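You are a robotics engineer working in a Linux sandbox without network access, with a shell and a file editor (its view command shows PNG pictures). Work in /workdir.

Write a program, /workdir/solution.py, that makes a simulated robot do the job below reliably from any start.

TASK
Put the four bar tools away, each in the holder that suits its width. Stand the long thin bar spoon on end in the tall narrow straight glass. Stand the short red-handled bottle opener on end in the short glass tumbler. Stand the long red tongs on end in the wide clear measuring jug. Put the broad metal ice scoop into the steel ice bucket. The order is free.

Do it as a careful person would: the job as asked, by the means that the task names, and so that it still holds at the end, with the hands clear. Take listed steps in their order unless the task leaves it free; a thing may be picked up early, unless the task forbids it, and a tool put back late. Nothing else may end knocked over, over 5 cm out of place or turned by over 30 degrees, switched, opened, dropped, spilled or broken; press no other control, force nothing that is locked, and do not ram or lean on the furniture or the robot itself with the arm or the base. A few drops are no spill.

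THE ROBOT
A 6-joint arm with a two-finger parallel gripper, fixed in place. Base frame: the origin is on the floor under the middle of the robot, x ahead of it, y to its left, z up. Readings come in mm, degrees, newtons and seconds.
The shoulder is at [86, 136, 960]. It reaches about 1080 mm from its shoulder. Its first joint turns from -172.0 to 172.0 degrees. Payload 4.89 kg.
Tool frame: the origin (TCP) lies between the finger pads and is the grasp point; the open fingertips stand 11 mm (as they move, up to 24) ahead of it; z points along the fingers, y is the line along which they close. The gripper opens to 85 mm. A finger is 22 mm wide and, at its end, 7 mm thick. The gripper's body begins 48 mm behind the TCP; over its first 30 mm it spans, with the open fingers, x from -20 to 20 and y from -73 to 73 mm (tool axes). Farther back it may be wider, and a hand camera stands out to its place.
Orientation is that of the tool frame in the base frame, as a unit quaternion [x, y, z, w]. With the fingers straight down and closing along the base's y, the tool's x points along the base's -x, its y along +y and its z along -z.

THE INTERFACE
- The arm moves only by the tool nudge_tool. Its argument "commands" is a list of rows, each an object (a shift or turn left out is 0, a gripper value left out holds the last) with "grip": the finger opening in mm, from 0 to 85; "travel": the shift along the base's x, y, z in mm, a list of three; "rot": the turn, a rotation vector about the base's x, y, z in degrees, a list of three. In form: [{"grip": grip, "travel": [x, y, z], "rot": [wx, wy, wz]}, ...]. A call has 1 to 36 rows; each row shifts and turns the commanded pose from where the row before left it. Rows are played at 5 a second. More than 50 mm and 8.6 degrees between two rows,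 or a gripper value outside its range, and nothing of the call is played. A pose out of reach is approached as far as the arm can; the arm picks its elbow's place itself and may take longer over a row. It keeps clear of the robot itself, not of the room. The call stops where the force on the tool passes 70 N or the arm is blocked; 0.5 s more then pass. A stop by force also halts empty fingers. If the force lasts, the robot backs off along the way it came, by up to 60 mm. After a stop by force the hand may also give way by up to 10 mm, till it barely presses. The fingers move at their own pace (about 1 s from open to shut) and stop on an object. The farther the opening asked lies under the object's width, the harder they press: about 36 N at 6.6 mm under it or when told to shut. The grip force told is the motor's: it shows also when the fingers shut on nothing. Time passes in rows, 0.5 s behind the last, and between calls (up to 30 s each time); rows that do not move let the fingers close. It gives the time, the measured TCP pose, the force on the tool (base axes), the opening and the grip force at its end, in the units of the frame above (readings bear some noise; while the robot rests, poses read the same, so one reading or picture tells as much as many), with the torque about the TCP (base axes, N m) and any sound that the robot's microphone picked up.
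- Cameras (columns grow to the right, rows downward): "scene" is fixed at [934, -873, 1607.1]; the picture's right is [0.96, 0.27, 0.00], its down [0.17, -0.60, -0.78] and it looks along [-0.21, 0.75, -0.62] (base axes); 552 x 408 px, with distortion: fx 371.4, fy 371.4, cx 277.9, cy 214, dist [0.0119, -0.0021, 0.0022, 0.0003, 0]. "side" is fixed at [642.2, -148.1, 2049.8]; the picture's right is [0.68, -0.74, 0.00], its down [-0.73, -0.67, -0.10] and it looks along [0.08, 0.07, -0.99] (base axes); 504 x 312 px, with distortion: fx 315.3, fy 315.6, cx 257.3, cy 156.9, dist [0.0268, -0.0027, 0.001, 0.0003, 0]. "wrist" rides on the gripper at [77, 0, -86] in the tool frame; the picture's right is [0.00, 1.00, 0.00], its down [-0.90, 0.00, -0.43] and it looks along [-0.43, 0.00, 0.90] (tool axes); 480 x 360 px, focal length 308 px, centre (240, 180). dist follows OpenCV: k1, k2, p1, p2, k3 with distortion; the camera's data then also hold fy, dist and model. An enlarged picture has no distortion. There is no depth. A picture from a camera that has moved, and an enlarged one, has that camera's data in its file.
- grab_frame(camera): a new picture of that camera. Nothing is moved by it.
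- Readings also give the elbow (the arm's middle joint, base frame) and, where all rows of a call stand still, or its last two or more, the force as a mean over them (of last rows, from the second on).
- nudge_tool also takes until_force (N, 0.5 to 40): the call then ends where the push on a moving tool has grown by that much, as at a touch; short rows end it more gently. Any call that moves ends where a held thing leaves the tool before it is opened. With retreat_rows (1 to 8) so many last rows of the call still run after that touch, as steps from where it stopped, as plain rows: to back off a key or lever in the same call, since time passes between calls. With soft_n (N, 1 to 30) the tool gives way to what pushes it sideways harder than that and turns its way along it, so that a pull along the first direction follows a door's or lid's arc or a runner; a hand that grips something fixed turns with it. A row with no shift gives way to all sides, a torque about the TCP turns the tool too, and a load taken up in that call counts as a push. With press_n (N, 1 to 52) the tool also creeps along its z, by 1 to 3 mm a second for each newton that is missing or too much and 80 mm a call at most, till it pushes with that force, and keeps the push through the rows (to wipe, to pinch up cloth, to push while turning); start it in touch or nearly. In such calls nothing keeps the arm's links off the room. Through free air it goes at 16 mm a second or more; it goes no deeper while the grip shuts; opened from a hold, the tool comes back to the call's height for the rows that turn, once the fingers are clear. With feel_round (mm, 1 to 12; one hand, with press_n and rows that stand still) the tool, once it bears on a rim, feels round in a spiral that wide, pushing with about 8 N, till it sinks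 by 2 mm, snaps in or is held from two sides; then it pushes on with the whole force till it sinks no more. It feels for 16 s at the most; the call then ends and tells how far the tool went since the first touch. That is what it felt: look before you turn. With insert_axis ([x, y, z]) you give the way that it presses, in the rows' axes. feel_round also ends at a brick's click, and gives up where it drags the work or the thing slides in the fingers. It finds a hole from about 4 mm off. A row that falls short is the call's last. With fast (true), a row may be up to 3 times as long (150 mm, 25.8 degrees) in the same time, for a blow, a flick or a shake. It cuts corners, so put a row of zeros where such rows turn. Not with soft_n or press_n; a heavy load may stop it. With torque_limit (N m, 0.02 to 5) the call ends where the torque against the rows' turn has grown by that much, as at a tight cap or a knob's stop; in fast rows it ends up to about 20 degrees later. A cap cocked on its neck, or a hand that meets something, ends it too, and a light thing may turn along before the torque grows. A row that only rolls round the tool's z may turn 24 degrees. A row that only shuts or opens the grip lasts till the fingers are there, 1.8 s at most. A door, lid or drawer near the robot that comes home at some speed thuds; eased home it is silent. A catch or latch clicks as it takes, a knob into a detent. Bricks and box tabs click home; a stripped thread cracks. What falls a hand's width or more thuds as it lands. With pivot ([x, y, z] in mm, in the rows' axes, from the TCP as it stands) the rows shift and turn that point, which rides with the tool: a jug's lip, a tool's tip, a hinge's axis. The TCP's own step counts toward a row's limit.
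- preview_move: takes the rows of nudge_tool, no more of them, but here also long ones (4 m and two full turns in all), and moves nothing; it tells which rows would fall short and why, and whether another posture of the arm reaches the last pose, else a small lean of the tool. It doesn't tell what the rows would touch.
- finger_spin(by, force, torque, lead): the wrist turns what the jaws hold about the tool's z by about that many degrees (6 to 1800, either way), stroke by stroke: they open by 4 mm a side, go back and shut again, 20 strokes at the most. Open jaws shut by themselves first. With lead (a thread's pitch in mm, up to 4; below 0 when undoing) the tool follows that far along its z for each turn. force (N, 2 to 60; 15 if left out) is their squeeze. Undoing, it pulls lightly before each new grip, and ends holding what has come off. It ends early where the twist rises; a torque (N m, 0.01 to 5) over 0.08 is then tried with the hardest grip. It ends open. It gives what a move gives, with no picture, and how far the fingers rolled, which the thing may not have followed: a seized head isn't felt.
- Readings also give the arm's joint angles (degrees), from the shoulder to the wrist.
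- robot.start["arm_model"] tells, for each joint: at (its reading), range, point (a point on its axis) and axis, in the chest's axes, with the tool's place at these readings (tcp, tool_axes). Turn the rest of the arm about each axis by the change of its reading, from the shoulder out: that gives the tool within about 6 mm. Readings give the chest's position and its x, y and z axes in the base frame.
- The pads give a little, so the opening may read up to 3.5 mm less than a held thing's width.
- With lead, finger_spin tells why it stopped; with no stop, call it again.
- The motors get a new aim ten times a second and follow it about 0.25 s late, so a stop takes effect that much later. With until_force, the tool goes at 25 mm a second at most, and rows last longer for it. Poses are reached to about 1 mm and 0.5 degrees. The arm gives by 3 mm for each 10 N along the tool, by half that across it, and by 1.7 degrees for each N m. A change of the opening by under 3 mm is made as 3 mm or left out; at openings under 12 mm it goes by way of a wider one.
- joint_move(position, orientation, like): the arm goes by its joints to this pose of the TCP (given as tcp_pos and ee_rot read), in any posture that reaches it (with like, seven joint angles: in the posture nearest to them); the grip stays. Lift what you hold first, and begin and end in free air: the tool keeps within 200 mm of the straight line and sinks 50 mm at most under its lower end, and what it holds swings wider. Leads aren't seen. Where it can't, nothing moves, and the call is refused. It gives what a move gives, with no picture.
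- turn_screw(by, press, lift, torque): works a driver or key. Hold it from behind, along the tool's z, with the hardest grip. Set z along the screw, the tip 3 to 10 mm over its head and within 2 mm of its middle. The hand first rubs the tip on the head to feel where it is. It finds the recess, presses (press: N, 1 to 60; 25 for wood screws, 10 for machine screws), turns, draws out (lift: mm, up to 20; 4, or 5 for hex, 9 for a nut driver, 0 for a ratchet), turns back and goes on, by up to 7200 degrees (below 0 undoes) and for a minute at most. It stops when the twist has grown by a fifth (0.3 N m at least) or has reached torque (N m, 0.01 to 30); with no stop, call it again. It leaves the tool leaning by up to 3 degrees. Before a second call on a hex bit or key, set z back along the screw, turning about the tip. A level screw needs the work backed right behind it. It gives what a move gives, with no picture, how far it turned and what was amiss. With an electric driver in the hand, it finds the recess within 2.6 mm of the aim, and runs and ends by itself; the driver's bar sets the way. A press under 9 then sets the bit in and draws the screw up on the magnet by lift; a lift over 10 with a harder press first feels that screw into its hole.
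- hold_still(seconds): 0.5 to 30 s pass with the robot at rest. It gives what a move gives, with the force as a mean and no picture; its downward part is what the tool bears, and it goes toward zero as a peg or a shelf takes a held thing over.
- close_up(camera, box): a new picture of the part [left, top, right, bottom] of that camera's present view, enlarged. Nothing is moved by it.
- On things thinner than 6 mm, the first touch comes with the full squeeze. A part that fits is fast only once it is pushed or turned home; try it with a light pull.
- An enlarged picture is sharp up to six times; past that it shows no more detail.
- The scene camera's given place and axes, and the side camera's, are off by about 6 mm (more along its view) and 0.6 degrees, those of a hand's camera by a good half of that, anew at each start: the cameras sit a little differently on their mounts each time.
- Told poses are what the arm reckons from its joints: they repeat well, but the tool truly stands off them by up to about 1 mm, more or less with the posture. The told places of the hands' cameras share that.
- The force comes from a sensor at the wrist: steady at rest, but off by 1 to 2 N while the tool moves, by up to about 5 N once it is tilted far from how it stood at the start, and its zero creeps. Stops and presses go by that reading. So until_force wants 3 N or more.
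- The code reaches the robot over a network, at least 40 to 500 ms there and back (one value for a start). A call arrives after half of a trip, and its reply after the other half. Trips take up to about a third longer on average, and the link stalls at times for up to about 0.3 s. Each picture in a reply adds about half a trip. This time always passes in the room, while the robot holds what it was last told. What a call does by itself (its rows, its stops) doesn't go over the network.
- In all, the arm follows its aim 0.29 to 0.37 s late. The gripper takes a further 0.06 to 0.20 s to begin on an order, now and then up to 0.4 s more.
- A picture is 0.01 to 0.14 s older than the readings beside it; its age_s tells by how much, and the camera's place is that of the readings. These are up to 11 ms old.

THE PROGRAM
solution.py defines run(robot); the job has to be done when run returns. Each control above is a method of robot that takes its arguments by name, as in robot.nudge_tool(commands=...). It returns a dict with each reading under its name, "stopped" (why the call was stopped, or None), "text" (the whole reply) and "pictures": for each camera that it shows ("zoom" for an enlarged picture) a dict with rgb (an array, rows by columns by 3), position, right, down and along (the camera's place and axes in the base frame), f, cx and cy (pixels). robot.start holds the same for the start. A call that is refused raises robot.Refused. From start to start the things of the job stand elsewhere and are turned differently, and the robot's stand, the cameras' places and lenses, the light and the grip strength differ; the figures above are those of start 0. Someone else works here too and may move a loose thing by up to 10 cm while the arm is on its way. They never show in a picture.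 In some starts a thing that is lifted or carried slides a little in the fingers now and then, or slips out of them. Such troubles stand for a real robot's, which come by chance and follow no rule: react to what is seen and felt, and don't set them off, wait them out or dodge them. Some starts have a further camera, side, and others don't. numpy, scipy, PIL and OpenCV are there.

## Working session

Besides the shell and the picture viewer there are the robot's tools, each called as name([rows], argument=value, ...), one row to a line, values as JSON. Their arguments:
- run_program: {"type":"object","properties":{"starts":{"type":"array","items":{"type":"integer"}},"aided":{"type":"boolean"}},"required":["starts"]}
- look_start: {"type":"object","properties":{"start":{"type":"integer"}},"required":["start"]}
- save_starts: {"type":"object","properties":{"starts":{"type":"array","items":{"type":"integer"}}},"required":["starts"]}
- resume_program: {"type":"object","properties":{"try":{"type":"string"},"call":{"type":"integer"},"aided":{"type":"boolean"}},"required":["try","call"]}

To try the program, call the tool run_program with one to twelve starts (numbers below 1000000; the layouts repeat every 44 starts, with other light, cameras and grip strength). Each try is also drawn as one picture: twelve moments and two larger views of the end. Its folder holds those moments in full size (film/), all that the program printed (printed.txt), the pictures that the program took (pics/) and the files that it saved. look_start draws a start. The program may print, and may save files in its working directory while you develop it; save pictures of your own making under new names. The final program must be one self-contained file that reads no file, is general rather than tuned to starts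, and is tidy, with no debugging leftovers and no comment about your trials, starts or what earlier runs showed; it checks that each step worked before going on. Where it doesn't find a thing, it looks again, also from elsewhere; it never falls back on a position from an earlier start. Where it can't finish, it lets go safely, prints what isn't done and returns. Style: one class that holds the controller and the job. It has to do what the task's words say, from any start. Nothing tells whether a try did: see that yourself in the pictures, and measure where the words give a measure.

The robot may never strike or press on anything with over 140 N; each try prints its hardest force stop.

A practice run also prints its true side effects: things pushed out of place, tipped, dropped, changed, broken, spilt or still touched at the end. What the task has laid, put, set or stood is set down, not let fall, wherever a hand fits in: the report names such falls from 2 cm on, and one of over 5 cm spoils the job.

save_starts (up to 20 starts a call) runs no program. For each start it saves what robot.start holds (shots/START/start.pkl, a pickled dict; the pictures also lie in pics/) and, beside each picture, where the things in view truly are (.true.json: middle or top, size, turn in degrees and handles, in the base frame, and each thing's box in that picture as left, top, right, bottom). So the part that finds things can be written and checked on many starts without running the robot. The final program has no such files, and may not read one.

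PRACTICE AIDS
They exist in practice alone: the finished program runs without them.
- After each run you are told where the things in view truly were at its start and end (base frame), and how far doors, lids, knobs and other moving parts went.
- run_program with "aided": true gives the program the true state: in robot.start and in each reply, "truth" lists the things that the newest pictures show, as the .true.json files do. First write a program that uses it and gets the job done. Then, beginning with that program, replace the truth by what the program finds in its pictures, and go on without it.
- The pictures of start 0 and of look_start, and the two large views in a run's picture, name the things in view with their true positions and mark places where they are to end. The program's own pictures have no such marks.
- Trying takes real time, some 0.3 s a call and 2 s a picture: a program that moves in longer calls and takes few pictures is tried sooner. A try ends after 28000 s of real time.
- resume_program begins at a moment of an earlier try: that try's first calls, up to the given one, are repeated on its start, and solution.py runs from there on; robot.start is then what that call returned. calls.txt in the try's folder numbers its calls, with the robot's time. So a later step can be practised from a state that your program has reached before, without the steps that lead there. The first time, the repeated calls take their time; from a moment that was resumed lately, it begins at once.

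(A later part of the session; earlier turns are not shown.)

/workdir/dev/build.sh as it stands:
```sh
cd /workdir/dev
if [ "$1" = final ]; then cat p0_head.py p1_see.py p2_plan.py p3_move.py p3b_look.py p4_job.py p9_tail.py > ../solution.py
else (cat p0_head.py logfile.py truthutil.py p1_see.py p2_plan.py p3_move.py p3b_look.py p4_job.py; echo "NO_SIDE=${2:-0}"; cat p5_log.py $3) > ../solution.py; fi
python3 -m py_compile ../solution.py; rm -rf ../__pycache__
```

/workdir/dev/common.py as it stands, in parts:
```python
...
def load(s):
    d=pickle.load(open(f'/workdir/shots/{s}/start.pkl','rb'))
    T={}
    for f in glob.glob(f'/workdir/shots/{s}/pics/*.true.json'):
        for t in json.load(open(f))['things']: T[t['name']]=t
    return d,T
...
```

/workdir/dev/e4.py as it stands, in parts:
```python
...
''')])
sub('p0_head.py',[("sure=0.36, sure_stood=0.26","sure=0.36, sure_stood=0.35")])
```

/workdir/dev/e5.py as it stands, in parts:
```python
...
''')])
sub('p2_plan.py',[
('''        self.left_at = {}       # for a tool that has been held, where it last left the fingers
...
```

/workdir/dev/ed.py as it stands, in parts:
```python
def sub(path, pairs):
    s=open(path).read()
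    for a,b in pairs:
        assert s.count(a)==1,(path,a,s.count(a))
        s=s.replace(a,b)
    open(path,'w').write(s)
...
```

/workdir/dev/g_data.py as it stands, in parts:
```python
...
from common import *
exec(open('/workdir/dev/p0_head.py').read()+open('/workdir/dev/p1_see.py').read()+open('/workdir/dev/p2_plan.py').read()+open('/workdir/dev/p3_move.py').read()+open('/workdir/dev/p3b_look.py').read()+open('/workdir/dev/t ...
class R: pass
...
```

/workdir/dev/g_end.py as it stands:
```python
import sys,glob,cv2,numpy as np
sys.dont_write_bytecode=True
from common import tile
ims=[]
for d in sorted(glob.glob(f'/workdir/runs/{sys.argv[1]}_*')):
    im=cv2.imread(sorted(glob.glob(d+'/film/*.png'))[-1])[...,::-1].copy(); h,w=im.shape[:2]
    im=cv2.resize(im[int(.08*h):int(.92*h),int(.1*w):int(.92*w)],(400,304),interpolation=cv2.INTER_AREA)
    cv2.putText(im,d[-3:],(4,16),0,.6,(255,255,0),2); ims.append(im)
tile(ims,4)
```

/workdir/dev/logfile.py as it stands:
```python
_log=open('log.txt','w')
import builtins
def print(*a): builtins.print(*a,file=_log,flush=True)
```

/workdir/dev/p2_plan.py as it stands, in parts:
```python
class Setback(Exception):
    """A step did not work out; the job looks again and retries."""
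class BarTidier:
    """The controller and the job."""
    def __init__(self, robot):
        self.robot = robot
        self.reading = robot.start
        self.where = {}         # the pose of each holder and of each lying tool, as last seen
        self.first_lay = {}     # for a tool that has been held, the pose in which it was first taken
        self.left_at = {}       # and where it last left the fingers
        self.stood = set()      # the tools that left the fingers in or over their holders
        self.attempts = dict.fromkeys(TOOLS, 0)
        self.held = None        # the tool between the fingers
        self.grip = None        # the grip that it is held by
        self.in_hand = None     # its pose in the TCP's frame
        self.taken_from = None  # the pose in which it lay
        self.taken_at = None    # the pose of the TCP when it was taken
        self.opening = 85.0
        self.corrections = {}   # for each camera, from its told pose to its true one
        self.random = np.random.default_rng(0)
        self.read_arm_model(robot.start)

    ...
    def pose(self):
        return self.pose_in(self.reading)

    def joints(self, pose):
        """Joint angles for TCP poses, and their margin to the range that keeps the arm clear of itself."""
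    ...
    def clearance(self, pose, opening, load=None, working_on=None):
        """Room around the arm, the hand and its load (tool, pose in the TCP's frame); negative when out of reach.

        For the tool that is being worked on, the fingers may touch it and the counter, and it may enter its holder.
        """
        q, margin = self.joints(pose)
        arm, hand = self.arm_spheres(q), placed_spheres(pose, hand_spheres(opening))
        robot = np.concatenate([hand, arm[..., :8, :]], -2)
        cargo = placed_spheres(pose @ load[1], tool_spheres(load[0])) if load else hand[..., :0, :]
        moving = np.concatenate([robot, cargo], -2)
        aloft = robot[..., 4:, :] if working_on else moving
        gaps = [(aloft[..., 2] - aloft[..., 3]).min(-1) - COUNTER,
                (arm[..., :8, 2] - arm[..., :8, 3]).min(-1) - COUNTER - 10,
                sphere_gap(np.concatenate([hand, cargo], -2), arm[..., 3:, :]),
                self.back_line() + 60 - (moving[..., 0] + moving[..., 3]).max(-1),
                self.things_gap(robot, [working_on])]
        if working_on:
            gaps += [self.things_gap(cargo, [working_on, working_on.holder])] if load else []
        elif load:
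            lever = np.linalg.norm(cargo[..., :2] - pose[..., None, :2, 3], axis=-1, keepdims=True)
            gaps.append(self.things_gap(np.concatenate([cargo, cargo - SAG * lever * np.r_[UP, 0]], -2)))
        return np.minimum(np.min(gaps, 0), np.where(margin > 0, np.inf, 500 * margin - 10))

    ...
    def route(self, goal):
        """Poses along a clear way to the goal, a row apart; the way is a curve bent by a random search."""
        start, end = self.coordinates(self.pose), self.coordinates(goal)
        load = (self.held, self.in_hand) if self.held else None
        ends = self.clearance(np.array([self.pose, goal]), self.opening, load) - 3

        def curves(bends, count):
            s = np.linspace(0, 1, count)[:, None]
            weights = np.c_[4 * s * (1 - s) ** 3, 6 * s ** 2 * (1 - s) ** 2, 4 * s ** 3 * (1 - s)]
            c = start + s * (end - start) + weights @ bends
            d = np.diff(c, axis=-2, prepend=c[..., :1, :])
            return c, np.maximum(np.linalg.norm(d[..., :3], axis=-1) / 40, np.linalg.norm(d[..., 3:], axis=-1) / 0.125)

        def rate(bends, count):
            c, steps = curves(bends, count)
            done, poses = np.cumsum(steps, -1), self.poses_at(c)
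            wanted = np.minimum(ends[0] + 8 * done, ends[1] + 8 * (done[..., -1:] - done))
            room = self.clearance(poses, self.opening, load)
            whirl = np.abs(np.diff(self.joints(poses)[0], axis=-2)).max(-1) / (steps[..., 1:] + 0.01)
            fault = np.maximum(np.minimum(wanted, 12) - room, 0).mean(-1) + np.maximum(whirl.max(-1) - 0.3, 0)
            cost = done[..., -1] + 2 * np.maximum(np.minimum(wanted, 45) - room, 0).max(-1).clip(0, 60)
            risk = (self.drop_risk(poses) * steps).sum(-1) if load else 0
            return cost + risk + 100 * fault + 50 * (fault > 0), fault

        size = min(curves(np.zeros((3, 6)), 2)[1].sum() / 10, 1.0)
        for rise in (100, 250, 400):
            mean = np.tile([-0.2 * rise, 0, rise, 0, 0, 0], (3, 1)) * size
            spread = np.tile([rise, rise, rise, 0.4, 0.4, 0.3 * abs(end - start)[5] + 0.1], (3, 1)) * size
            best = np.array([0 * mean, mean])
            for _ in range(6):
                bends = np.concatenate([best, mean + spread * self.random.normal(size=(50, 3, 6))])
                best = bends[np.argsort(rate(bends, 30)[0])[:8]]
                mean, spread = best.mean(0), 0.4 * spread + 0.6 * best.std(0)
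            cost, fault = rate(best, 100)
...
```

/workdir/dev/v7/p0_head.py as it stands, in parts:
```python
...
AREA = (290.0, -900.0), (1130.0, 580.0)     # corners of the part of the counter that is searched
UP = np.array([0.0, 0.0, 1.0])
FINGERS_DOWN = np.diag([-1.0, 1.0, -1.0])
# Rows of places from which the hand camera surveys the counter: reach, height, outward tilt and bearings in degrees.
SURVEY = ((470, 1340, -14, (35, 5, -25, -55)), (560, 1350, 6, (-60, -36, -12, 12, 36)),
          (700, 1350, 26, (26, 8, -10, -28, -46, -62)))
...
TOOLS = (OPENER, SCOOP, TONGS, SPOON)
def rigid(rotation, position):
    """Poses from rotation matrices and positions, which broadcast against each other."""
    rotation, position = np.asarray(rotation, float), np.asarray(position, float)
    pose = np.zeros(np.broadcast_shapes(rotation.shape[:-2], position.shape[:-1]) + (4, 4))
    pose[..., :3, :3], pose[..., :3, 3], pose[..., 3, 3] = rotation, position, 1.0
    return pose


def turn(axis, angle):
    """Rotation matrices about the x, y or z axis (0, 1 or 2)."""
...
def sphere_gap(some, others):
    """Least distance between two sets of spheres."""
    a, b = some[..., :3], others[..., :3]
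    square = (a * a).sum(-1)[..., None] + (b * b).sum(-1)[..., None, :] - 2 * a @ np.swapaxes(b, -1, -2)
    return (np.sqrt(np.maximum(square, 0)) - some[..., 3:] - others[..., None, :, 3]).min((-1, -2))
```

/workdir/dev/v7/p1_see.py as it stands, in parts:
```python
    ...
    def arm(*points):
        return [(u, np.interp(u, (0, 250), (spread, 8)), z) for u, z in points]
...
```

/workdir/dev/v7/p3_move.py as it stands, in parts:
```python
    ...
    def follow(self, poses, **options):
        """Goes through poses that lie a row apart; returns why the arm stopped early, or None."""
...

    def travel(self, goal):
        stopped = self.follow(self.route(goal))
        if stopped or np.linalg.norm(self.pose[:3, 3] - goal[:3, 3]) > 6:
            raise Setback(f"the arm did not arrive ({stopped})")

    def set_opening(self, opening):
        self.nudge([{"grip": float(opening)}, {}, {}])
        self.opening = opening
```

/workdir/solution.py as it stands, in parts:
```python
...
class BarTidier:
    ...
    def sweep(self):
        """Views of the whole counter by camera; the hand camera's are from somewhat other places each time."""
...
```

```bash
cd /workdir/dev; grep -B3 "did not arrive" ../runs/026_start5/log.txt | cut -c1-200; python3 - <<'E'
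from ed import *
sub('p0_head.py',[('''UP = np.array([0.0, 0.0, 1.0])
''','''# Spheres (x, y, z, radius) that enclose the robot's own mast and the box on top of it.
MAST = np.array([(-75, -150, z, 25) for z in range(1000, 1500, 60)] + [(-60, -250, 1580, 110)], float)
UP = np.array([0.0, 0.0, 1.0])
''')])
sub('p2_plan.py',[('''                sphere_gap(np.concatenate([hand, cargo], -2), arm[..., 3:, :]),
''','''                sphere_gap(np.concatenate([hand, cargo], -2), arm[..., 3:, :]), sphere_gap(arm, MAST),
'''),
('''        self.attempts = dict.fromkeys(TOOLS, 0)
''','''        self.dead_ends = []     # places on its ways that the TCP failed to reach
        self.attempts = dict.fromkeys(TOOLS, 0)
'''),
('''        ends = self.clearance(np.array([self.pose, goal]), self.opening, load) - 3

        def curves''','''
        def room_at(poses):
            detours = [np.linalg.norm(poses[..., :3, 3] - place, axis=-1) - 70 for place in self.dead_ends]
            return np.min([self.clearance(poses, self.opening, load), *detours], 0)

        def curves'''),
('''            room = self.clearance(poses, self.opening, load)
            whirl''','''            room = room_at(poses)
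            whirl'''),
('''        size = min(curves(np.zeros((3, 6)), 2)[1].sum() / 10, 1.0)
''','''        ends = room_at(np.array([self.pose, goal])) - 3
        size = min(curves(np.zeros((3, 6)), 2)[1].sum() / 10, 1.0)
''')])
sub('p3_move.py',[('''    def travel(self, goal):
        stopped = self.follow(self.route(goal))
        if stopped or np.linalg.norm(self.pose[:3, 3] - goal[:3, 3]) > 6:
            raise Setback(f"the arm did not arrive ({stopped})")
''','''    def travel(self, goal):
        """Goes to a pose by a clear way. If the arm gets stuck, later ways keep off the place just ahead of it."""
        way = self.route(goal)
        stopped = self.follow(way)
        away = np.linalg.norm(way[:, :3, 3] - self.pose[:3, 3], axis=1)
        if stopped or away[-1] > 6:
            self.dead_ends.append(way[min(away.argmin() + 2, len(way) - 1), :3, 3])
            raise Setback(f"the arm did not arrive ({stopped or 'it fell short'})")
''')])
E
cat > o_314b.py <<'E'
from o_data import *
import pickle,time
class R: start=pickle.load(open('/workdir/shots/314/start.pkl','rb'))
def first(b):
    stray=b.random.uniform(-6,6)
    reach,height,tilt,bearings=SURVEY[0]; bearing=np.radians(bearings[0]+stray)
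    return rigid(turn(2, bearing) @ turn(1, -np.radians(tilt)) @ FINGERS_DOWN, np.r_[b.base[:2], height] + turn(2, bearing) @ (reach, 0, 0))
def at(b,P): b.reading=dict(b.reading,tcp_pos=P[:3,3],ee_rot=Rotation.from_matrix(P[:3,:3]).as_quat())
b=BarTidier(R); t=time.time(); W=b.route(first(b)); print(time.time()-t)
for p in W[:12]: print(np.round(p[:3,3]),np.round(np.degrees(b.joints(p)[0])),b.clearance(p,85).round())
for pan,out,high in [(-100,450,510),(-104,480,510),(-108,520,450),(-90,350,540),(-86,290,570),(-83,270,620),(-79,270,630),(45,270,600),(60,450,510),(80,450,510),(100,450,510)]:
    P=rigid(FINGERS_DOWN,b.base+turn(2,np.radians(pan))@(out+b.wrist_link,b.offsets[5],high-b.hand_length)); ok=0; back=0
    for k in range(6):
        at(b,P); g=first(b)
        try: W=b.route(g); ok+=1
        except Setback: pass
        at(b,g)
        try: b.route(P); back+=1
        except Setback: pass
    print(pan,out,high,P[:3,3].round(),b.clearance(P,85).round(),ok,back,len(W),b.clearance(W,85)[:6].round())
# the survey's own legs
fails=0
for k in range(12):
    stray=-6+12*k/11; P=None; low=[]
    for reach,height,tilt,bearings in SURVEY:
        for bearing in np.radians(np.add(bearings,stray)):
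            g=rigid(turn(2, bearing) @ turn(1, -np.radians(tilt)) @ FINGERS_DOWN, np.r_[b.base[:2], height] + turn(2, bearing) @ (reach, 0, 0))
            if P is not None and bearing<-0.7:
                at(b,P)
                try: low.append(b.clearance(b.route(g),85).min())
                except Setback: fails+=1
            P=g
    print(round(stray),np.round(low),fails)
E
python3 o_314b.py
```

```text
  279.0 11r  p[ 607. -423. 1210.] F[0.0, -0.2, 0.6] g84.7 
  284.7 22r  p[ 776. -353. 1123.] F[-3.4, 0.0, -1.9] g84.7 
# 285 survey None glass:1 mbler:1 g jug:1 ucket:1 pener:1 scoop:4 tongs:3 spoon:- mem314 cpu61 | find_again(glass) 0.48 find_again(mbler) 0.49 find_again(g jug) 0.44 find_again(ucket) 0.33 find(tongs)
Setback the arm did not arrive (None)
0.1079111099243164
[ 109. -548. 1232.] [-98.   8.  68.  75.  92. -99.] -2.0
[ 127. -526. 1233.] [-95.   6.  69.  73.  94. -98.] 3.0
[ 150. -494. 1235.] [-91.   5.  71.  70.  98. -96.] 12.0
[ 171. -460. 1236.] [-87.   3.  72.  67. 102. -94.] 23.0
[ 189. -425. 1239.] [-82.   1.  74.  64. 105. -92.] 36.0
[ 205. -388. 1241.] [-78.  -1.  75.  60. 107. -89.] 48.0
[ 219. -351. 1244.] [-74.  -3.  77.  57. 109. -86.] 61.0
[ 232. -313. 1246.] [-70.  -5.  79.  53. 110. -83.] 72.0
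[ 242. -275. 1249.] [-65.  -7.  80.  50. 110. -81.] 73.0
[ 253. -237. 1252.] [-61.  -9.  81.  47. 110. -78.] 67.0
[ 262. -198. 1255.] [-56. -11.  82.  45. 109. -75.] 61.0
[ 272. -160. 1259.] [-51. -13.  82.  43. 107. -71.] 56.0
-100 450 510 [  96. -565. 1228.] -10.0 6 6 26 [-1.  4. 12. 19. 27. 32.]
-104 480 510 [  50. -595. 1228.] -45.0 6 6 26 [-34. -12.   3.   7.  16.  21.]
-108 520 450 [  -4. -631. 1168.] -80.0 6 6 28 [-73. -58. -36. -14.  14.  10.]
-90 350 540 [ 194. -450. 1258.] -7.0 6 6 21 [-4.  2. 10. 18. 26. 34.]
-86 290 570 [ 221. -379. 1288.] -26.0 6 6 20 [-22. -12.   8.  29.  48.  66.]
-83 270 620 [ 238. -351. 1338.] -25.0 6 6 19 [-23. -15.  -1.  16.  35.  54.]
-79 270 630 [ 262. -337. 1348.] -7.0 6 6 18 [-4.  4. 19. 36. 54. 75.]
45 270 600 [ 227.  357. 1318.] 40.0 6 6 9 [45. 55. 73. 93. 95. 88.]
60 450 510 [ 219.  544. 1228.] 100.0 6 6 12 [99. 99. 99. 98. 98. 97.]
80 450 510 [  24.  565. 1228.] 92.0 6 6 15 [95. 99. 99. 99. 98. 98.]
100 450 510 [-167.  519. 1228.] -10.0 6 6 19 [48. 55. 64. 69. 64. 63.]
-6 [39. 22. 26. 99. 56.] 0
-5 [44. 26. 31. 99. 60.] 0
-4 [48. 31. 99. 64.] 0
-3 [53. 36. 99. 67.] 0
-2 [58. 40. 99. 71.] 0
-1 [63. 45. 99. 75.] 0
1 [64. 50. 99. 79.] 0
2 [64. 54. 99. 83.] 0
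3 [64. 59. 99. 87.] 0
4 [64. 63. 99. 91.] 0
5 [64. 67. 99. 95.] 0
6 [64. 67. 99.] 0
```

```bash
cd /workdir/dev; cat > x_314.py <<'E'
def run(robot):
    keep=MAST.copy(); MAST[:,0]-=2000
    b=BarTidier(robot); b.look=lambda *a: None; home=b.pose
    for k in range(10):
        try: b.sweep(); print('swept',b.reading['t']); break
        except Setback as e: print(e,b.pose[:3,3].round())
    MAST[:]=keep; b.dead_ends.clear(); b.travel(home); print('home',b.pose[:3,3].round()); b.sweep(); print('swept with mast')
E
sh build.sh final; cat x_314.py >> ../solution.py
```

```text
(no output)
```

run_program(starts=[314], aided=true)

```text
start 314: the program ran to its end; ended at 101 s after 39 calls; force stops 0; side effects: none; picture: runs/053_start314/film.png
truly, at the start (base frame, mm): bar spoon middle [419.0, -795.0, 854.0], turned 1.0 degrees; tall glass middle [592.0, -598.0, 925.0], turned -105.0 degrees; bottle opener middle [601.0, -471.0, 862.0], turned 44.0 degrees; tumbler middle [450.0, -685.0, 896.0], turned 12.0 degrees; tongs middle [529.0, -300.0, 865.0], turned 15.0 degrees; measuring jug middle [855.0, -376.0, 922.0], turned -18.0 degrees; ice scoop middle [399.0, -89.0, 871.0], turned -139.0 degrees; ice bucket middle [911.0, -21.0, 945.0], turned -51.0 degrees
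truly, at the end (base frame, mm): bar spoon middle [419.0, -795.0, 854.0], turned 1.0 degrees; tall glass middle [592.0, -598.0, 925.0], turned -105.0 degrees; bottle opener middle [601.0, -471.0, 862.0], turned 44.0 degrees; tumbler middle [450.0, -685.0, 896.0], turned 12.0 degrees; tongs middle [529.0, -300.0, 865.0], turned 15.0 degrees; measuring jug middle [855.0, -376.0, 922.0], turned -18.0 degrees; ice scoop middle [399.0, -89.0, 871.0], turned -139.0 degrees; ice bucket middle [911.0, -21.0, 945.0], turned -51.0 degrees
truly, parts that move: ice bucket handle turns from 93 (shut) to -93 (open) degrees: 93 at the start, 93 to 93 on the way, 93 at the end; gantry gin push bar slides from 0 (shut) to 12 (open) mm: -0 at the start, -0 to -0 on the way, -0 at the end; gantry whisky push bar slides from 0 (shut) to 12 (open) mm: -0 at the start, -0 to -0 on the way, -0 at the end
the arm did not arrive (it fell short) [ 170. -384. 1254.]
the arm did not arrive (it fell short) [ 170. -384. 1254.]
the arm did not arrive (it fell short) [ 170. -384. 1254.]
swept 52.9
home [ 100. -559. 1231.]
swept with mast
```

```bash
cd /workdir; sh dev/build.sh final; cp solution.py dev/final_v9.py; awk 'length>120' solution.py; wc -l solution.py; python3 dev/g_end.py 048
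```

```text
1446 solution.py
```

View /workdir/view/a.png

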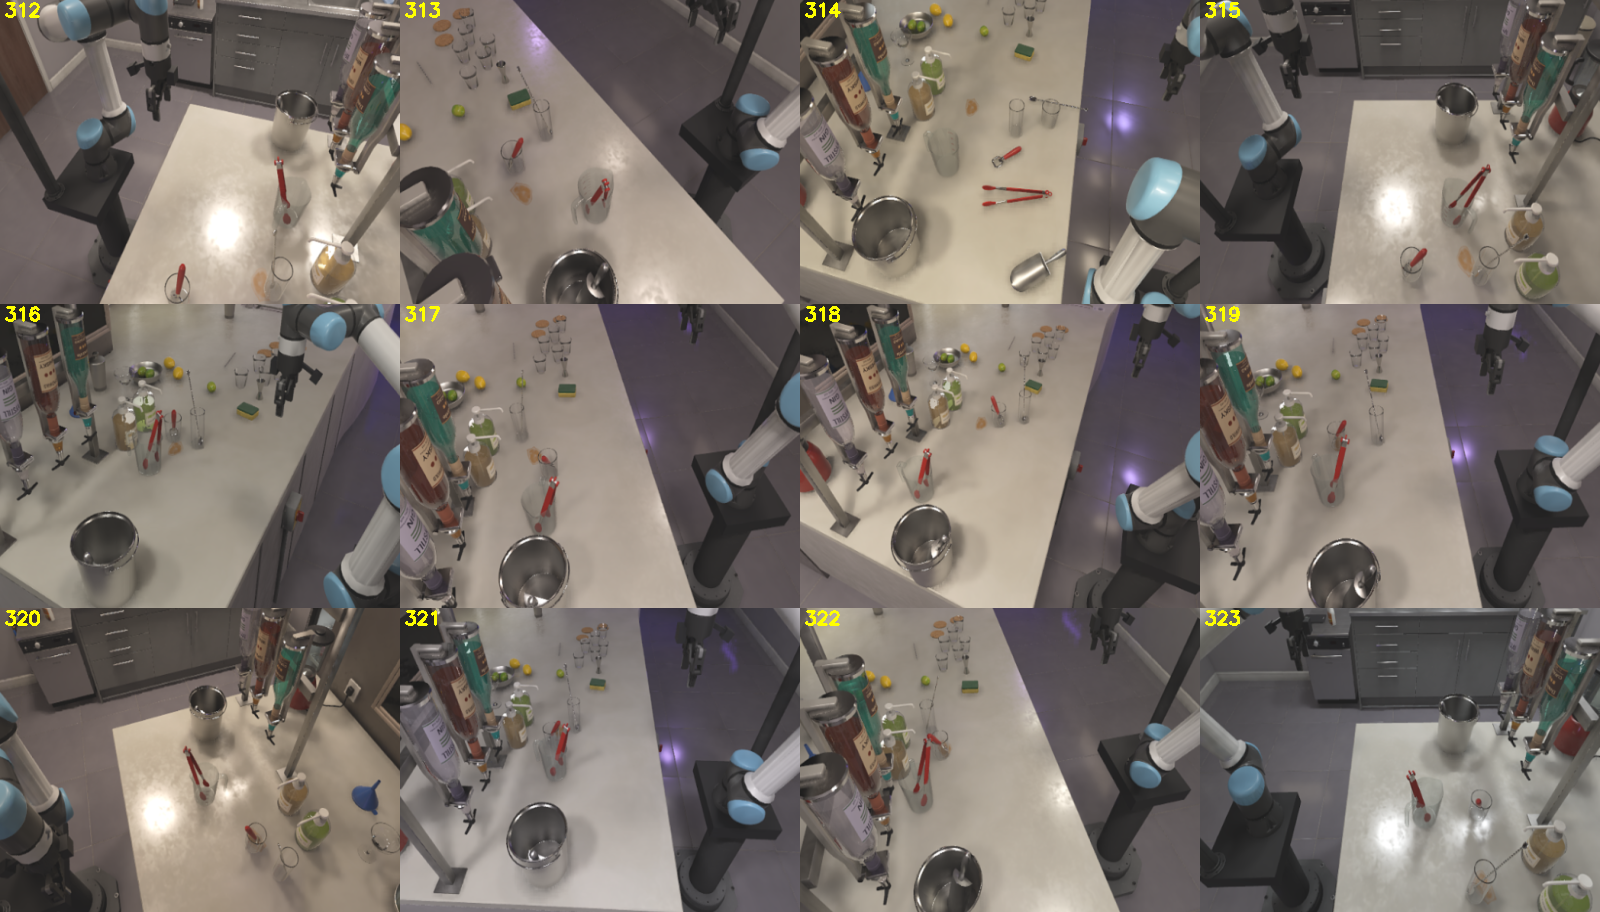

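run_program(starts=[314,324,325,326,327,328,329,330,331,332,333,334])

```text
start 314: the program ran to its end; ended at 447 s after 196 calls; force stops 0; side effects: none; picture: runs/054_start314/film.png
truly, at the start (base frame, mm): bar spoon middle [419.0, -795.0, 854.0], turned 1.0 degrees; tall glass middle [592.0, -598.0, 925.0], turned -105.0 degrees; bottle opener middle [601.0, -471.0, 862.0], turned 44.0 degrees; tumbler middle [450.0, -685.0, 896.0], turned 12.0 degrees; tongs middle [529.0, -300.0, 865.0], turned 15.0 degrees; measuring jug middle [855.0, -376.0, 922.0], turned -18.0 degrees; ice scoop middle [399.0, -89.0, 871.0], turned -139.0 degrees; ice bucket middle [911.0, -21.0, 945.0], turned -51.0 degrees
truly, at the end (base frame, mm): bar spoon middle [607.0, -619.0, 999.0], turned 122.0 degrees; tall glass middle [592.0, -598.0, 925.0], turned -105.0 degrees; bottle opener middle [459.0, -689.0, 923.0], turned 126.0 degrees; tumbler middle [450.0, -685.0, 896.0], turned 12.0 degrees; tongs middle [803.0, -392.0, 988.0], turned 3.0 degrees; measuring jug middle [855.0, -377.0, 922.0], turned -18.0 degrees; ice scoop middle [878.0, -28.0, 950.0], turned -171.0 degrees; ice bucket middle [910.0, -21.0, 945.0], turned -51.0 degrees
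truly, parts that move: ice bucket handle turns from 93 (shut) to -93 (open) degrees: 93 at the start, 93 to 93 on the way, 93 at the end; gantry gin push bar slides from 0 (shut) to 12 (open) mm: -0 at the start, -0 to -0 on the way, -0 at the end; gantry whisky push bar slides from 0 (shut) to 12 (open) mm: -0 at the start, -0 to -0 on the way, -0 at the end; bar power switch turns from 0 (shut) to 90 (open) degrees: 90 at the start, 90 to 90 on the way, 90 at the end; gantry curacao push bar slides from 0 (shut) to 12 (open) mm: -0 at the start, -0 to -0 on the way, -0 at the end; sugar syrup pump slides from 0 (shut) to 18 (open) mm: -0 at the start, -0 to -0 on the way, -0 at the end; lime cordial pump slides from 0 (shut) to 18 (open) mm: -0 at the start, -0 to -0 on the way, -0 at the end

start 324: the program ran to its end; ended at 798 s after 331 calls; force stops 0; side effects: none; picture: runs/054_start324/film.png
truly, at the start (base frame, mm): bar spoon middle [511.0, -521.0, 854.0], turned 124.0 degrees; tall glass middle [820.0, -604.0, 925.0], turned -90.0 degrees; bottle opener middle [715.0, -435.0, 862.0], turned 3.0 degrees; tumbler middle [975.0, -460.0, 896.0], turned -42.0 degrees; tongs middle [526.0, -229.0, 865.0], turned -157.0 degrees; measuring jug middle [871.0, -265.0, 922.0], turned 130.0 degrees; ice scoop middle [658.0, -28.0, 871.0], turned 63.0 degrees; ice bucket middle [892.0, 42.0, 945.0], turned 122.0 degrees
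truly, at the end (base frame, mm): bar spoon middle [832.0, -627.0, 1000.0], turned 122.0 degrees; tall glass middle [820.0, -604.0, 925.0], turned -90.0 degrees; bottle opener middle [967.0, -459.0, 923.0], turned -13.0 degrees; tumbler middle [975.0, -460.0, 896.0], turned -42.0 degrees; tongs middle [923.0, -278.0, 987.0], turned -157.0 degrees; measuring jug middle [871.0, -265.0, 922.0], turned 131.0 degrees; ice scoop middle [917.0, 67.0, 958.0], turned 58.0 degrees; ice bucket middle [892.0, 42.0, 945.0], turned 122.0 degrees
truly, parts that move: ice bucket handle turns from 93 (shut) to -93 (open) degrees: 93 at the start, 93 to 93 on the way, 93 at the end; bar power switch turns from 0 (shut) to 90 (open) degrees: 90 at the start, 90 to 90 on the way, 90 at the end; lime cordial pump slides from 0 (shut) to 18 (open) mm: -0 at the start, -0 to -0 on the way, -0 at the end; sugar syrup pump slides from 0 (shut) to 18 (open) mm: -0 at the start, -0 to -0 on the way, -0 at the end; gantry curacao push bar slides from 0 (shut) to 12 (open) mm: -0 at the start, -0 to -0 on the way, -0 at the end; gantry whisky push bar slides from 0 (shut) to 12 (open) mm: -0 at the start, -0 to -0 on the way, -0 at the end; gantry gin push bar slides from 0 (shut) to 12 (open) mm: -0 at the start, -0 to -0 on the way, -0 at the end
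Setback: the bottle opener slipped out of the fingers.
Setback: a close look does not show the bar spoon in the expected place.
Setback: the bar spoon slipped out of the fingers.

start 325: the program ran to its end; ended at 921 s after 433 calls; force stops 0; side effects: none; picture: runs/054_start325/film.png
truly, at the start (base frame, mm): bar spoon middle [451.0, -349.0, 854.0], turned 65.0 degrees; tall glass middle [666.0, -394.0, 925.0], turned 101.0 degrees; bottle opener middle [458.0, 21.0, 862.0], turned -78.0 degrees; tumbler middle [876.0, -203.0, 896.0], turned 85.0 degrees; tongs middle [570.0, 103.0, 865.0], turned 96.0 degrees; measuring jug middle [830.0, 7.0, 922.0], turned -109.0 degrees; ice scoop middle [549.0, 391.0, 871.0], turned -34.0 degrees; ice bucket middle [942.0, 335.0, 945.0], turned 178.0 degrees
truly, at the end (base frame, mm): bar spoon middle [681.0, -415.0, 999.0], turned 123.0 degrees; tall glass middle [666.0, -394.0, 925.0], turned 101.0 degrees; bottle opener middle [864.0, -205.0, 920.0], turned 14.0 degrees; tumbler middle [876.0, -203.0, 896.0], turned 85.0 degrees; tongs middle [797.0, 33.0, 987.0], turned -32.0 degrees; measuring jug middle [830.0, 7.0, 922.0], turned -109.0 degrees; ice scoop middle [974.0, 322.0, 952.0], turned -17.0 degrees; ice bucket middle [942.0, 335.0, 945.0], turned 179.0 degrees
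truly, parts that move: ice bucket handle turns from 93 (shut) to -93 (open) degrees: 93 at the start, 93 to 93 on the way, 93 at the end; sugar syrup pump slides from 0 (shut) to 18 (open) mm: -0 at the start, -0 to -0 on the way, -0 at the end; lime cordial pump slides from 0 (shut) to 18 (open) mm: -0 at the start, -0 to -0 on the way, -0 at the end; gantry curacao push bar slides from 0 (shut) to 12 (open) mm: -0 at the start, -0 to -0 on the way, -0 at the end; gantry gin push bar slides from 0 (shut) to 12 (open) mm: -0 at the start, -0 to -0 on the way, -0 at the end; gantry whisky push bar slides from 0 (shut) to 12 (open) mm: -0 at the start, -0 to -0 on the way, -0 at the end; bar power switch turns from 0 (shut) to 90 (open) degrees: 90 at the start, 90 to 90 on the way, 90 at the end
Setback: the ice scoop slipped out of the fingers.
Setback: the ice scoop slipped out of the fingers.
Setback: the ice scoop slipped out of the fingers.
Setback: the ice scoop slipped out of the fingers.
Setback: the ice scoop slipped out of the fingers.

start 326: the program ran to its end; ended at 685 s after 306 calls; force stops 0; side effects: none; picture: runs/054_start326/film.png
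truly, at the start (base frame, mm): bar spoon middle [564.0, -434.0, 854.0], turned 70.0 degrees; tall glass middle [835.0, -444.0, 925.0], turned 15.0 degrees; bottle opener middle [651.0, -208.0, 862.0], turned 105.0 degrees; tumbler middle [768.0, -265.0, 896.0], turned 173.0 degrees; tongs middle [574.0, 95.0, 865.0], turned 6.0 degrees; measuring jug middle [861.0, -31.0, 922.0], turned -123.0 degrees; ice scoop middle [567.0, 389.0, 871.0], turned 179.0 degrees; ice bucket middle [963.0, 375.0, 945.0], turned 3.0 degrees
truly, at the end (base frame, mm): bar spoon middle [861.0, -443.0, 1000.0], turned -179.0 degrees; tall glass middle [835.0, -444.0, 925.0], turned 15.0 degrees; bottle opener middle [773.0, -272.0, 923.0], turned 123.0 degrees; tumbler middle [768.0, -265.0, 896.0], turned 174.0 degrees; tongs middle [911.0, -15.0, 987.0], turned -152.0 degrees; measuring jug middle [861.0, -31.0, 922.0], turned -123.0 degrees; ice scoop middle [926.0, 370.0, 951.0], turned -179.0 degrees; ice bucket middle [962.0, 375.0, 945.0], turned 3.0 degrees
truly, parts that move: ice bucket handle turns from 93 (shut) to -93 (open) degrees: 93 at the start, 93 to 93 on the way, 93 at the end; sugar syrup pump slides from 0 (shut) to 18 (open) mm: -0 at the start, -0 to -0 on the way, -0 at the end; lime cordial pump slides from 0 (shut) to 18 (open) mm: -0 at the start, -0 to -0 on the way, -0 at the end; gantry gin push bar slides from 0 (shut) to 12 (open) mm: -0 at the start, -0 to -0 on the way, -0 at the end; gantry whisky push bar slides from 0 (shut) to 12 (open) mm: -0 at the start, -0 to -0 on the way, -0 at the end; gantry curacao push bar slides from 0 (shut) to 12 (open) mm: -0 at the start, -0 to -0 on the way, -0 at the end
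Setback: the bottle opener slipped out of the fingers.
Setback: the ice scoop cannot be lined up with the ice bucket.

start 327: the program ran to its end; ended at 530 s after 232 calls; force stops 0; side effects: none; picture: runs/054_start327/film.png
truly, at the start (base frame, mm): bar spoon middle [601.0, -178.0, 854.0], turned -160.0 degrees; tall glass middle [640.0, -329.0, 925.0], turned -114.0 degrees; bottle opener middle [542.0, 7.0, 862.0], turned -84.0 degrees; tumbler middle [679.0, -43.0, 896.0], turned 89.0 degrees; tongs middle [585.0, 132.0, 865.0], turned 0.0 degrees; measuring jug middle [842.0, 132.0, 922.0], turned -10.0 degrees; ice scoop middle [522.0, 296.0, 871.0], turned 125.0 degrees; ice bucket middle [958.0, 369.0, 945.0], turned 15.0 degrees
truly, at the end (base frame, mm): bar spoon middle [616.0, -342.0, 1006.0], turned 26.0 degrees; tall glass middle [640.0, -329.0, 925.0], turned -114.0 degrees; bottle opener middle [688.0, -43.0, 923.0], turned 160.0 degrees; tumbler middle [679.0, -43.0, 896.0], turned 89.0 degrees; tongs middle [865.0, 157.0, 988.0], turned -122.0 degrees; measuring jug middle [843.0, 132.0, 922.0], turned -10.0 degrees; ice scoop middle [927.0, 360.0, 949.0], turned -168.0 degrees; ice bucket middle [957.0, 369.0, 945.0], turned 15.0 degrees
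truly, parts that move: ice bucket handle turns from 93 (shut) to -93 (open) degrees: 93 at the start, 93 to 93 on the way, 93 at the end; gantry gin push bar slides from 0 (shut) to 12 (open) mm: -0 at the start, -0 to -0 on the way, -0 at the end; gantry whisky push bar slides from 0 (shut) to 12 (open) mm: -0 at the start, -0 to -0 on the way, -0 at the end; gantry curacao push bar slides from 0 (shut) to 12 (open) mm: -0 at the start, -0 to -0 on the way, -0 at the end; lime cordial pump slides from 0 (shut) to 18 (open) mm: -0 at the start, -0 to -0 on the way, -0 at the end; sugar syrup pump slides from 0 (shut) to 18 (open) mm: -0 at the start, -0 to -0 on the way, -0 at the end
Setback: a close look does not show the bottle opener in the expected place.

start 328: the program ran to its end; ended at 389 s after 195 calls; force stops 0; side effects: none; picture: runs/054_start328/film.png
truly, at the start (base frame, mm): bar spoon middle [637.0, -190.0, 854.0], turned -173.0 degrees; tall glass middle [945.0, -70.0, 925.0], turned -140.0 degrees; bottle opener middle [738.0, -95.0, 862.0], turned -19.0 degrees; tumbler middle [660.0, -320.0, 896.0], turned 72.0 degrees; tongs middle [537.0, 111.0, 865.0], turned -12.0 degrees; measuring jug middle [882.0, 88.0, 922.0], turned 163.0 degrees; ice scoop middle [535.0, 263.0, 871.0], turned -27.0 degrees; ice bucket middle [881.0, 337.0, 945.0], turned -154.0 degrees
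truly, at the end (base frame, mm): bar spoon middle [921.0, -83.0, 1007.0], turned 22.0 degrees; tall glass middle [945.0, -70.0, 925.0], turned -140.0 degrees; bottle opener middle [654.0, -325.0, 923.0], turned 37.0 degrees; tumbler middle [660.0, -320.0, 896.0], turned 72.0 degrees; tongs middle [881.0, 94.0, 997.0], turned -38.0 degrees; measuring jug middle [882.0, 88.0, 922.0], turned 163.0 degrees; ice scoop middle [853.0, 330.0, 948.0], turned -175.0 degrees; ice bucket middle [881.0, 337.0, 945.0], turned -154.0 degrees
truly, parts that move: ice bucket handle turns from 93 (shut) to -93 (open) degrees: 93 at the start, 93 to 93 on the way, 93 at the end; bar power switch turns from 0 (shut) to 90 (open) degrees: 90 at the start, 90 to 90 on the way, 90 at the end; lime cordial pump slides from 0 (shut) to 18 (open) mm: -0 at the start, -0 to -0 on the way, -0 at the end; sugar syrup pump slides from 0 (shut) to 18 (open) mm: -0 at the start, -0 to -0 on the way, -0 at the end; gantry gin push bar slides from 0 (shut) to 12 (open) mm: -0 at the start, -0 to -0 on the way, -0 at the end; gantry whisky push bar slides from 0 (shut) to 12 (open) mm: -0 at the start, -0 to -0 on the way, -0 at the end; gantry curacao push bar slides from 0 (shut) to 12 (open) mm: -0 at the start, -0 to -0 on the way, -0 at the end

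start 329: the program ran to its end; ended at 535 s after 266 calls; force stops 0; side effects: none; picture: runs/054_start329/film.png
truly, at the start (base frame, mm): bar spoon middle [539.0, -358.0, 854.0], turned 31.0 degrees; tall glass middle [1022.0, -401.0, 925.0], turned 100.0 degrees; bottle opener middle [685.0, -110.0, 862.0], turned 132.0 degrees; tumbler middle [866.0, -449.0, 896.0], turned 62.0 degrees; tongs middle [635.0, 139.0, 865.0], turned -131.0 degrees; measuring jug middle [937.0, 21.0, 922.0], turned 160.0 degrees; ice scoop middle [534.0, 349.0, 871.0], turned 26.0 degrees; ice bucket middle [844.0, 419.0, 945.0], turned 99.0 degrees
truly, at the end (base frame, mm): bar spoon middle [996.0, -397.0, 999.0], turned -7.0 degrees; tall glass middle [1022.0, -401.0, 925.0], turned 100.0 degrees; bottle opener middle [874.0, -450.0, 923.0], turned 167.0 degrees; tumbler middle [866.0, -449.0, 896.0], turned 62.0 degrees; tongs middle [913.0, 28.0, 986.0], turned -32.0 degrees; measuring jug middle [937.0, 21.0, 922.0], turned 160.0 degrees; ice scoop middle [844.0, 453.0, 958.0], turned 84.0 degrees; ice bucket middle [844.0, 420.0, 945.0], turned 99.0 degrees
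truly, parts that move: ice bucket handle turns from 93 (shut) to -93 (open) degrees: 93 at the start, 93 to 93 on the way, 93 at the end; sugar syrup pump slides from 0 (shut) to 18 (open) mm: -0 at the start, -0 to -0 on the way, -0 at the end; lime cordial pump slides from 0 (shut) to 18 (open) mm: -0 at the start, -0 to -0 on the way, -0 at the end; gantry curacao push bar slides from 0 (shut) to 12 (open) mm: -0 at the start, -0 to -0 on the way, -0 at the end; gantry gin push bar slides from 0 (shut) to 12 (open) mm: -0 at the start, -0 to -0 on the way, -0 at the end; gantry whisky push bar slides from 0 (shut) to 12 (open) mm: -0 at the start, -0 to -0 on the way, -0 at the end
Setback: a close look does not show the bottle opener in the expected place.

start 330: the program ran to its end; ended at 370 s after 187 calls; force stops 0; side effects: none; picture: runs/054_start330/film.png
truly, at the start (base frame, mm): bar spoon middle [506.0, -402.0, 853.0], turned -147.0 degrees; tall glass middle [897.0, -399.0, 925.0], turned -12.0 degrees; bottle opener middle [509.0, -191.0, 862.0], turned -174.0 degrees; tumbler middle [710.0, -136.0, 896.0], turned 60.0 degrees; tongs middle [618.0, 68.0, 865.0], turned 42.0 degrees; measuring jug middle [902.0, -103.0, 922.0], turned -100.0 degrees; ice scoop middle [469.0, 401.0, 871.0], turned 65.0 degrees; ice bucket middle [709.0, 312.0, 945.0], turned -12.0 degrees
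truly, at the end (base frame, mm): bar spoon middle [870.0, -401.0, 1007.0], turned 4.0 degrees; tall glass middle [897.0, -399.0, 925.0], turned -12.0 degrees; bottle opener middle [718.0, -138.0, 923.0], turned 162.0 degrees; tumbler middle [710.0, -136.0, 896.0], turned 60.0 degrees; tongs middle [866.0, -96.0, 987.0], turned -2.0 degrees; measuring jug middle [902.0, -102.0, 922.0], turned -100.0 degrees; ice scoop middle [730.0, 356.0, 962.0], turned 69.0 degrees; ice bucket middle [709.0, 312.0, 945.0], turned -12.0 degrees
truly, parts that move: ice bucket handle turns from 93 (shut) to -93 (open) degrees: 93 at the start, 93 to 93 on the way, 93 at the end; gantry gin push bar slides from 0 (shut) to 12 (open) mm: -0 at the start, -0 to -0 on the way, -0 at the end; gantry whisky push bar slides from 0 (shut) to 12 (open) mm: -0 at the start, -0 to -0 on the way, -0 at the end; sugar syrup pump slides from 0 (shut) to 18 (open) mm: -0 at the start, -0 to -0 on the way, -0 at the end; gantry curacao push bar slides from 0 (shut) to 12 (open) mm: -0 at the start, -0 to -0 on the way, -0 at the end; lime cordial pump slides from 0 (shut) to 18 (open) mm: -0 at the start, -0 to -0 on the way, -0 at the end; bar power switch turns from 0 (shut) to 90 (open) degrees: 90 at the start, 90 to 90 on the way, 90 at the end

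start 331: the program ran to its end; ended at 806 s after 389 calls; force stops 0; side effects: none; picture: runs/054_start331/film.png
truly, at the start (base frame, mm): bar spoon middle [755.0, -185.0, 854.0], turned 90.0 degrees; tall glass middle [914.0, -368.0, 925.0], turned 15.0 degrees; bottle opener middle [614.0, -140.0, 862.0], turned -22.0 degrees; tumbler middle [665.0, -252.0, 896.0], turned 19.0 degrees; tongs middle [507.0, 64.0, 865.0], turned -140.0 degrees; measuring jug middle [934.0, 126.0, 922.0], turned 36.0 degrees; ice scoop middle [497.0, 311.0, 871.0], turned 120.0 degrees; ice bucket middle [811.0, 404.0, 945.0], turned 83.0 degrees
truly, at the end (base frame, mm): bar spoon middle [888.0, -368.0, 1000.0], turned -2.0 degrees; tall glass middle [914.0, -368.0, 925.0], turned 15.0 degrees; bottle opener middle [672.0, -248.0, 923.0], turned -166.0 degrees; tumbler middle [665.0, -252.0, 896.0], turned 19.0 degrees; tongs middle [906.0, 102.0, 998.0], turned 43.0 degrees; measuring jug middle [934.0, 127.0, 922.0], turned 36.0 degrees; ice scoop middle [831.0, 447.0, 962.0], turned 71.0 degrees; ice bucket middle [811.0, 404.0, 945.0], turned 83.0 degrees
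truly, parts that move: ice bucket handle turns from 93 (shut) to -93 (open) degrees: 93 at the start, 93 to 93 on the way, 93 at the end; bar power switch turns from 0 (shut) to 90 (open) degrees: 90 at the start, 90 to 90 on the way, 90 at the end; gantry gin push bar slides from 0 (shut) to 12 (open) mm: -0 at the start, -0 to -0 on the way, -0 at the end; gantry whisky push bar slides from 0 (shut) to 12 (open) mm: -0 at the start, -0 to -0 on the way, -0 at the end; gantry curacao push bar slides from 0 (shut) to 12 (open) mm: -0 at the start, -0 to -0 on the way, -0 at the end; sugar syrup pump slides from 0 (shut) to 18 (open) mm: -0 at the start, -0 to -0 on the way, -0 at the end; lime cordial pump slides from 0 (shut) to 18 (open) mm: -0 at the start, -0 to -0 on the way, -0 at the end
Setback: a close look does not show the bottle opener in the expected place.
Setback: the tongs slipped out of the fingers.
Setback: the tongs slipped out of the fingers.
Setback: the bar spoon slipped out of the fingers.

start 332: the program ran to its end; ended at 397 s after 184 calls; force stops 0; side effects: none; picture: runs/054_start332/film.png
truly, at the start (base frame, mm): bar spoon middle [636.0, -414.0, 854.0], turned 57.0 degrees; tall glass middle [909.0, -347.0, 925.0], turned 171.0 degrees; bottle opener middle [598.0, -167.0, 862.0], turned 121.0 degrees; tumbler middle [812.0, -187.0, 896.0], turned -161.0 degrees; tongs middle [615.0, 78.0, 865.0], turned 76.0 degrees; measuring jug middle [1047.0, 32.0, 922.0], turned -177.0 degrees; ice scoop middle [629.0, 446.0, 871.0], turned -90.0 degrees; ice bucket middle [817.0, 272.0, 945.0], turned 77.0 degrees
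truly, at the end (base frame, mm): bar spoon middle [935.0, -349.0, 1000.0], turned -179.0 degrees; tall glass middle [909.0, -347.0, 925.0], turned 171.0 degrees; bottle opener middle [814.0, -179.0, 923.0], turned -108.0 degrees; tumbler middle [812.0, -187.0, 896.0], turned -161.0 degrees; tongs middle [1024.0, 12.0, 987.0], turned 1.0 degrees; measuring jug middle [1047.0, 32.0, 922.0], turned -177.0 degrees; ice scoop middle [804.0, 239.0, 951.0], turned -120.0 degrees; ice bucket middle [817.0, 271.0, 945.0], turned 77.0 degrees
truly, parts that move: ice bucket handle turns from 93 (shut) to -93 (open) degrees: 93 at the start, 93 to 93 on the way, 93 at the end; gantry whisky push bar slides from 0 (shut) to 12 (open) mm: -0 at the start, -0 to -0 on the way, -0 at the end; gantry gin push bar slides from 0 (shut) to 12 (open) mm: -0 at the start, -0 to -0 on the way, -0 at the end; gantry curacao push bar slides from 0 (shut) to 12 (open) mm: -0 at the start, -0 to -0 on the way, -0 at the end; bar power switch turns from 0 (shut) to 90 (open) degrees: 90 at the start, 90 to 90 on the way, 90 at the end; sugar syrup pump slides from 0 (shut) to 18 (open) mm: -0 at the start, -0 to -0 on the way, -0 at the end; lime cordial pump slides from 0 (shut) to 18 (open) mm: -0 at the start, -0 to -0 on the way, -0 at the end

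start 333: the program ran to its end; ended at 498 s after 238 calls; force stops 0; side effects: none; picture: runs/054_start333/film.png
truly, at the start (base frame, mm): bar spoon middle [629.0, -317.0, 854.0], turned -125.0 degrees; tall glass middle [942.0, -123.0, 925.0], turned 40.0 degrees; bottle opener middle [477.0, 22.0, 862.0], turned 156.0 degrees; tumbler middle [709.0, -23.0, 896.0], turned 171.0 degrees; tongs middle [535.0, 172.0, 865.0], turned 0.0 degrees; measuring jug middle [960.0, 146.0, 922.0], turned -56.0 degrees; ice scoop middle [519.0, 431.0, 871.0], turned -5.0 degrees; ice bucket middle [981.0, 440.0, 945.0], turned -136.0 degrees
truly, at the end (base frame, mm): bar spoon middle [942.0, -97.0, 1001.0], turned -97.0 degrees; tall glass middle [942.0, -123.0, 925.0], turned 40.0 degrees; bottle opener middle [707.0, -32.0, 923.0], turned 65.0 degrees; tumbler middle [709.0, -23.0, 896.0], turned 171.0 degrees; tongs middle [949.0, 151.0, 988.0], turned 174.0 degrees; measuring jug middle [960.0, 146.0, 922.0], turned -56.0 degrees; ice scoop middle [955.0, 417.0, 951.0], turned -142.0 degrees; ice bucket middle [981.0, 439.0, 945.0], turned -136.0 degrees
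truly, parts that move: sugar syrup pump slides from 0 (shut) to 18 (open) mm: -0 at the start, -0 to -0 on the way, -0 at the end; ice bucket handle turns from 93 (shut) to -93 (open) degrees: 93 at the start, 93 to 93 on the way, 93 at the end; gantry gin push bar slides from 0 (shut) to 12 (open) mm: -0 at the start, -0 to -0 on the way, -0 at the end; gantry whisky push bar slides from 0 (shut) to 12 (open) mm: -0 at the start, -0 to -0 on the way, -0 at the end; gantry curacao push bar slides from 0 (shut) to 12 (open) mm: -0 at the start, -0 to -0 on the way, -0 at the end; lime cordial pump slides from 0 (shut) to 18 (open) mm: -0 at the start, -0 to -0 on the way, -0 at the end
Setback: the fingers met something over the bar spoon.

start 334: the program ran to its end; ended at 381 s after 195 calls; force stops 0; side effects: none; picture: runs/054_start334/film.png
truly, at the start (base frame, mm): bar spoon middle [517.0, -91.0, 854.0], turned 148.0 degrees; tall glass middle [681.0, -345.0, 925.0], turned -62.0 degrees; bottle opener middle [767.0, 7.0, 862.0], turned 112.0 degrees; tumbler middle [897.0, -32.0, 896.0], turned -64.0 degrees; tongs middle [627.0, 205.0, 865.0], turned -138.0 degrees; measuring jug middle [969.0, 228.0, 922.0], turned -135.0 degrees; ice scoop middle [522.0, 440.0, 871.0], turned -110.0 degrees; ice bucket middle [889.0, 469.0, 945.0], turned 82.0 degrees
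truly, at the end (base frame, mm): bar spoon middle [701.0, -361.0, 999.0], turned 143.0 degrees; tall glass middle [681.0, -345.0, 925.0], turned -62.0 degrees; bottle opener middle [903.0, -26.0, 923.0], turned -143.0 degrees; tumbler middle [897.0, -32.0, 896.0], turned -64.0 degrees; tongs middle [938.0, 229.0, 986.0], turned -1.0 degrees; measuring jug middle [969.0, 228.0, 922.0], turned -135.0 degrees; ice scoop middle [861.0, 446.0, 951.0], turned -146.0 degrees; ice bucket middle [889.0, 469.0, 945.0], turned 82.0 degrees
truly, parts that move: ice bucket handle turns from 93 (shut) to -93 (open) degrees: 93 at the start, 93 to 93 on the way, 93 at the end; sugar syrup pump slides from 0 (shut) to 18 (open) mm: -0 at the start, -0 to -0 on the way, -0 at the end; gantry curacao push bar slides from 0 (shut) to 12 (open) mm: -0 at the start, -0 to -0 on the way, -0 at the end; lime cordial pump slides from 0 (shut) to 18 (open) mm: -0 at the start, -0 to -0 on the way, -0 at the end; gantry whisky push bar slides from 0 (shut) to 12 (open) mm: -0 at the start, -0 to -0 on the way, -0 at the end; gantry gin push bar slides from 0 (shut) to 12 (open) mm: -0 at the start, -0 to -0 on the way, -0 at the end; bar power switch turns from 0 (shut) to 90 (open) degrees: 90 at the start, 90 to 90 on the way, 90 at the end
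```

```bash
cd /workdir; python3 dev/g_end.py 054
```

```text
(no output)
```

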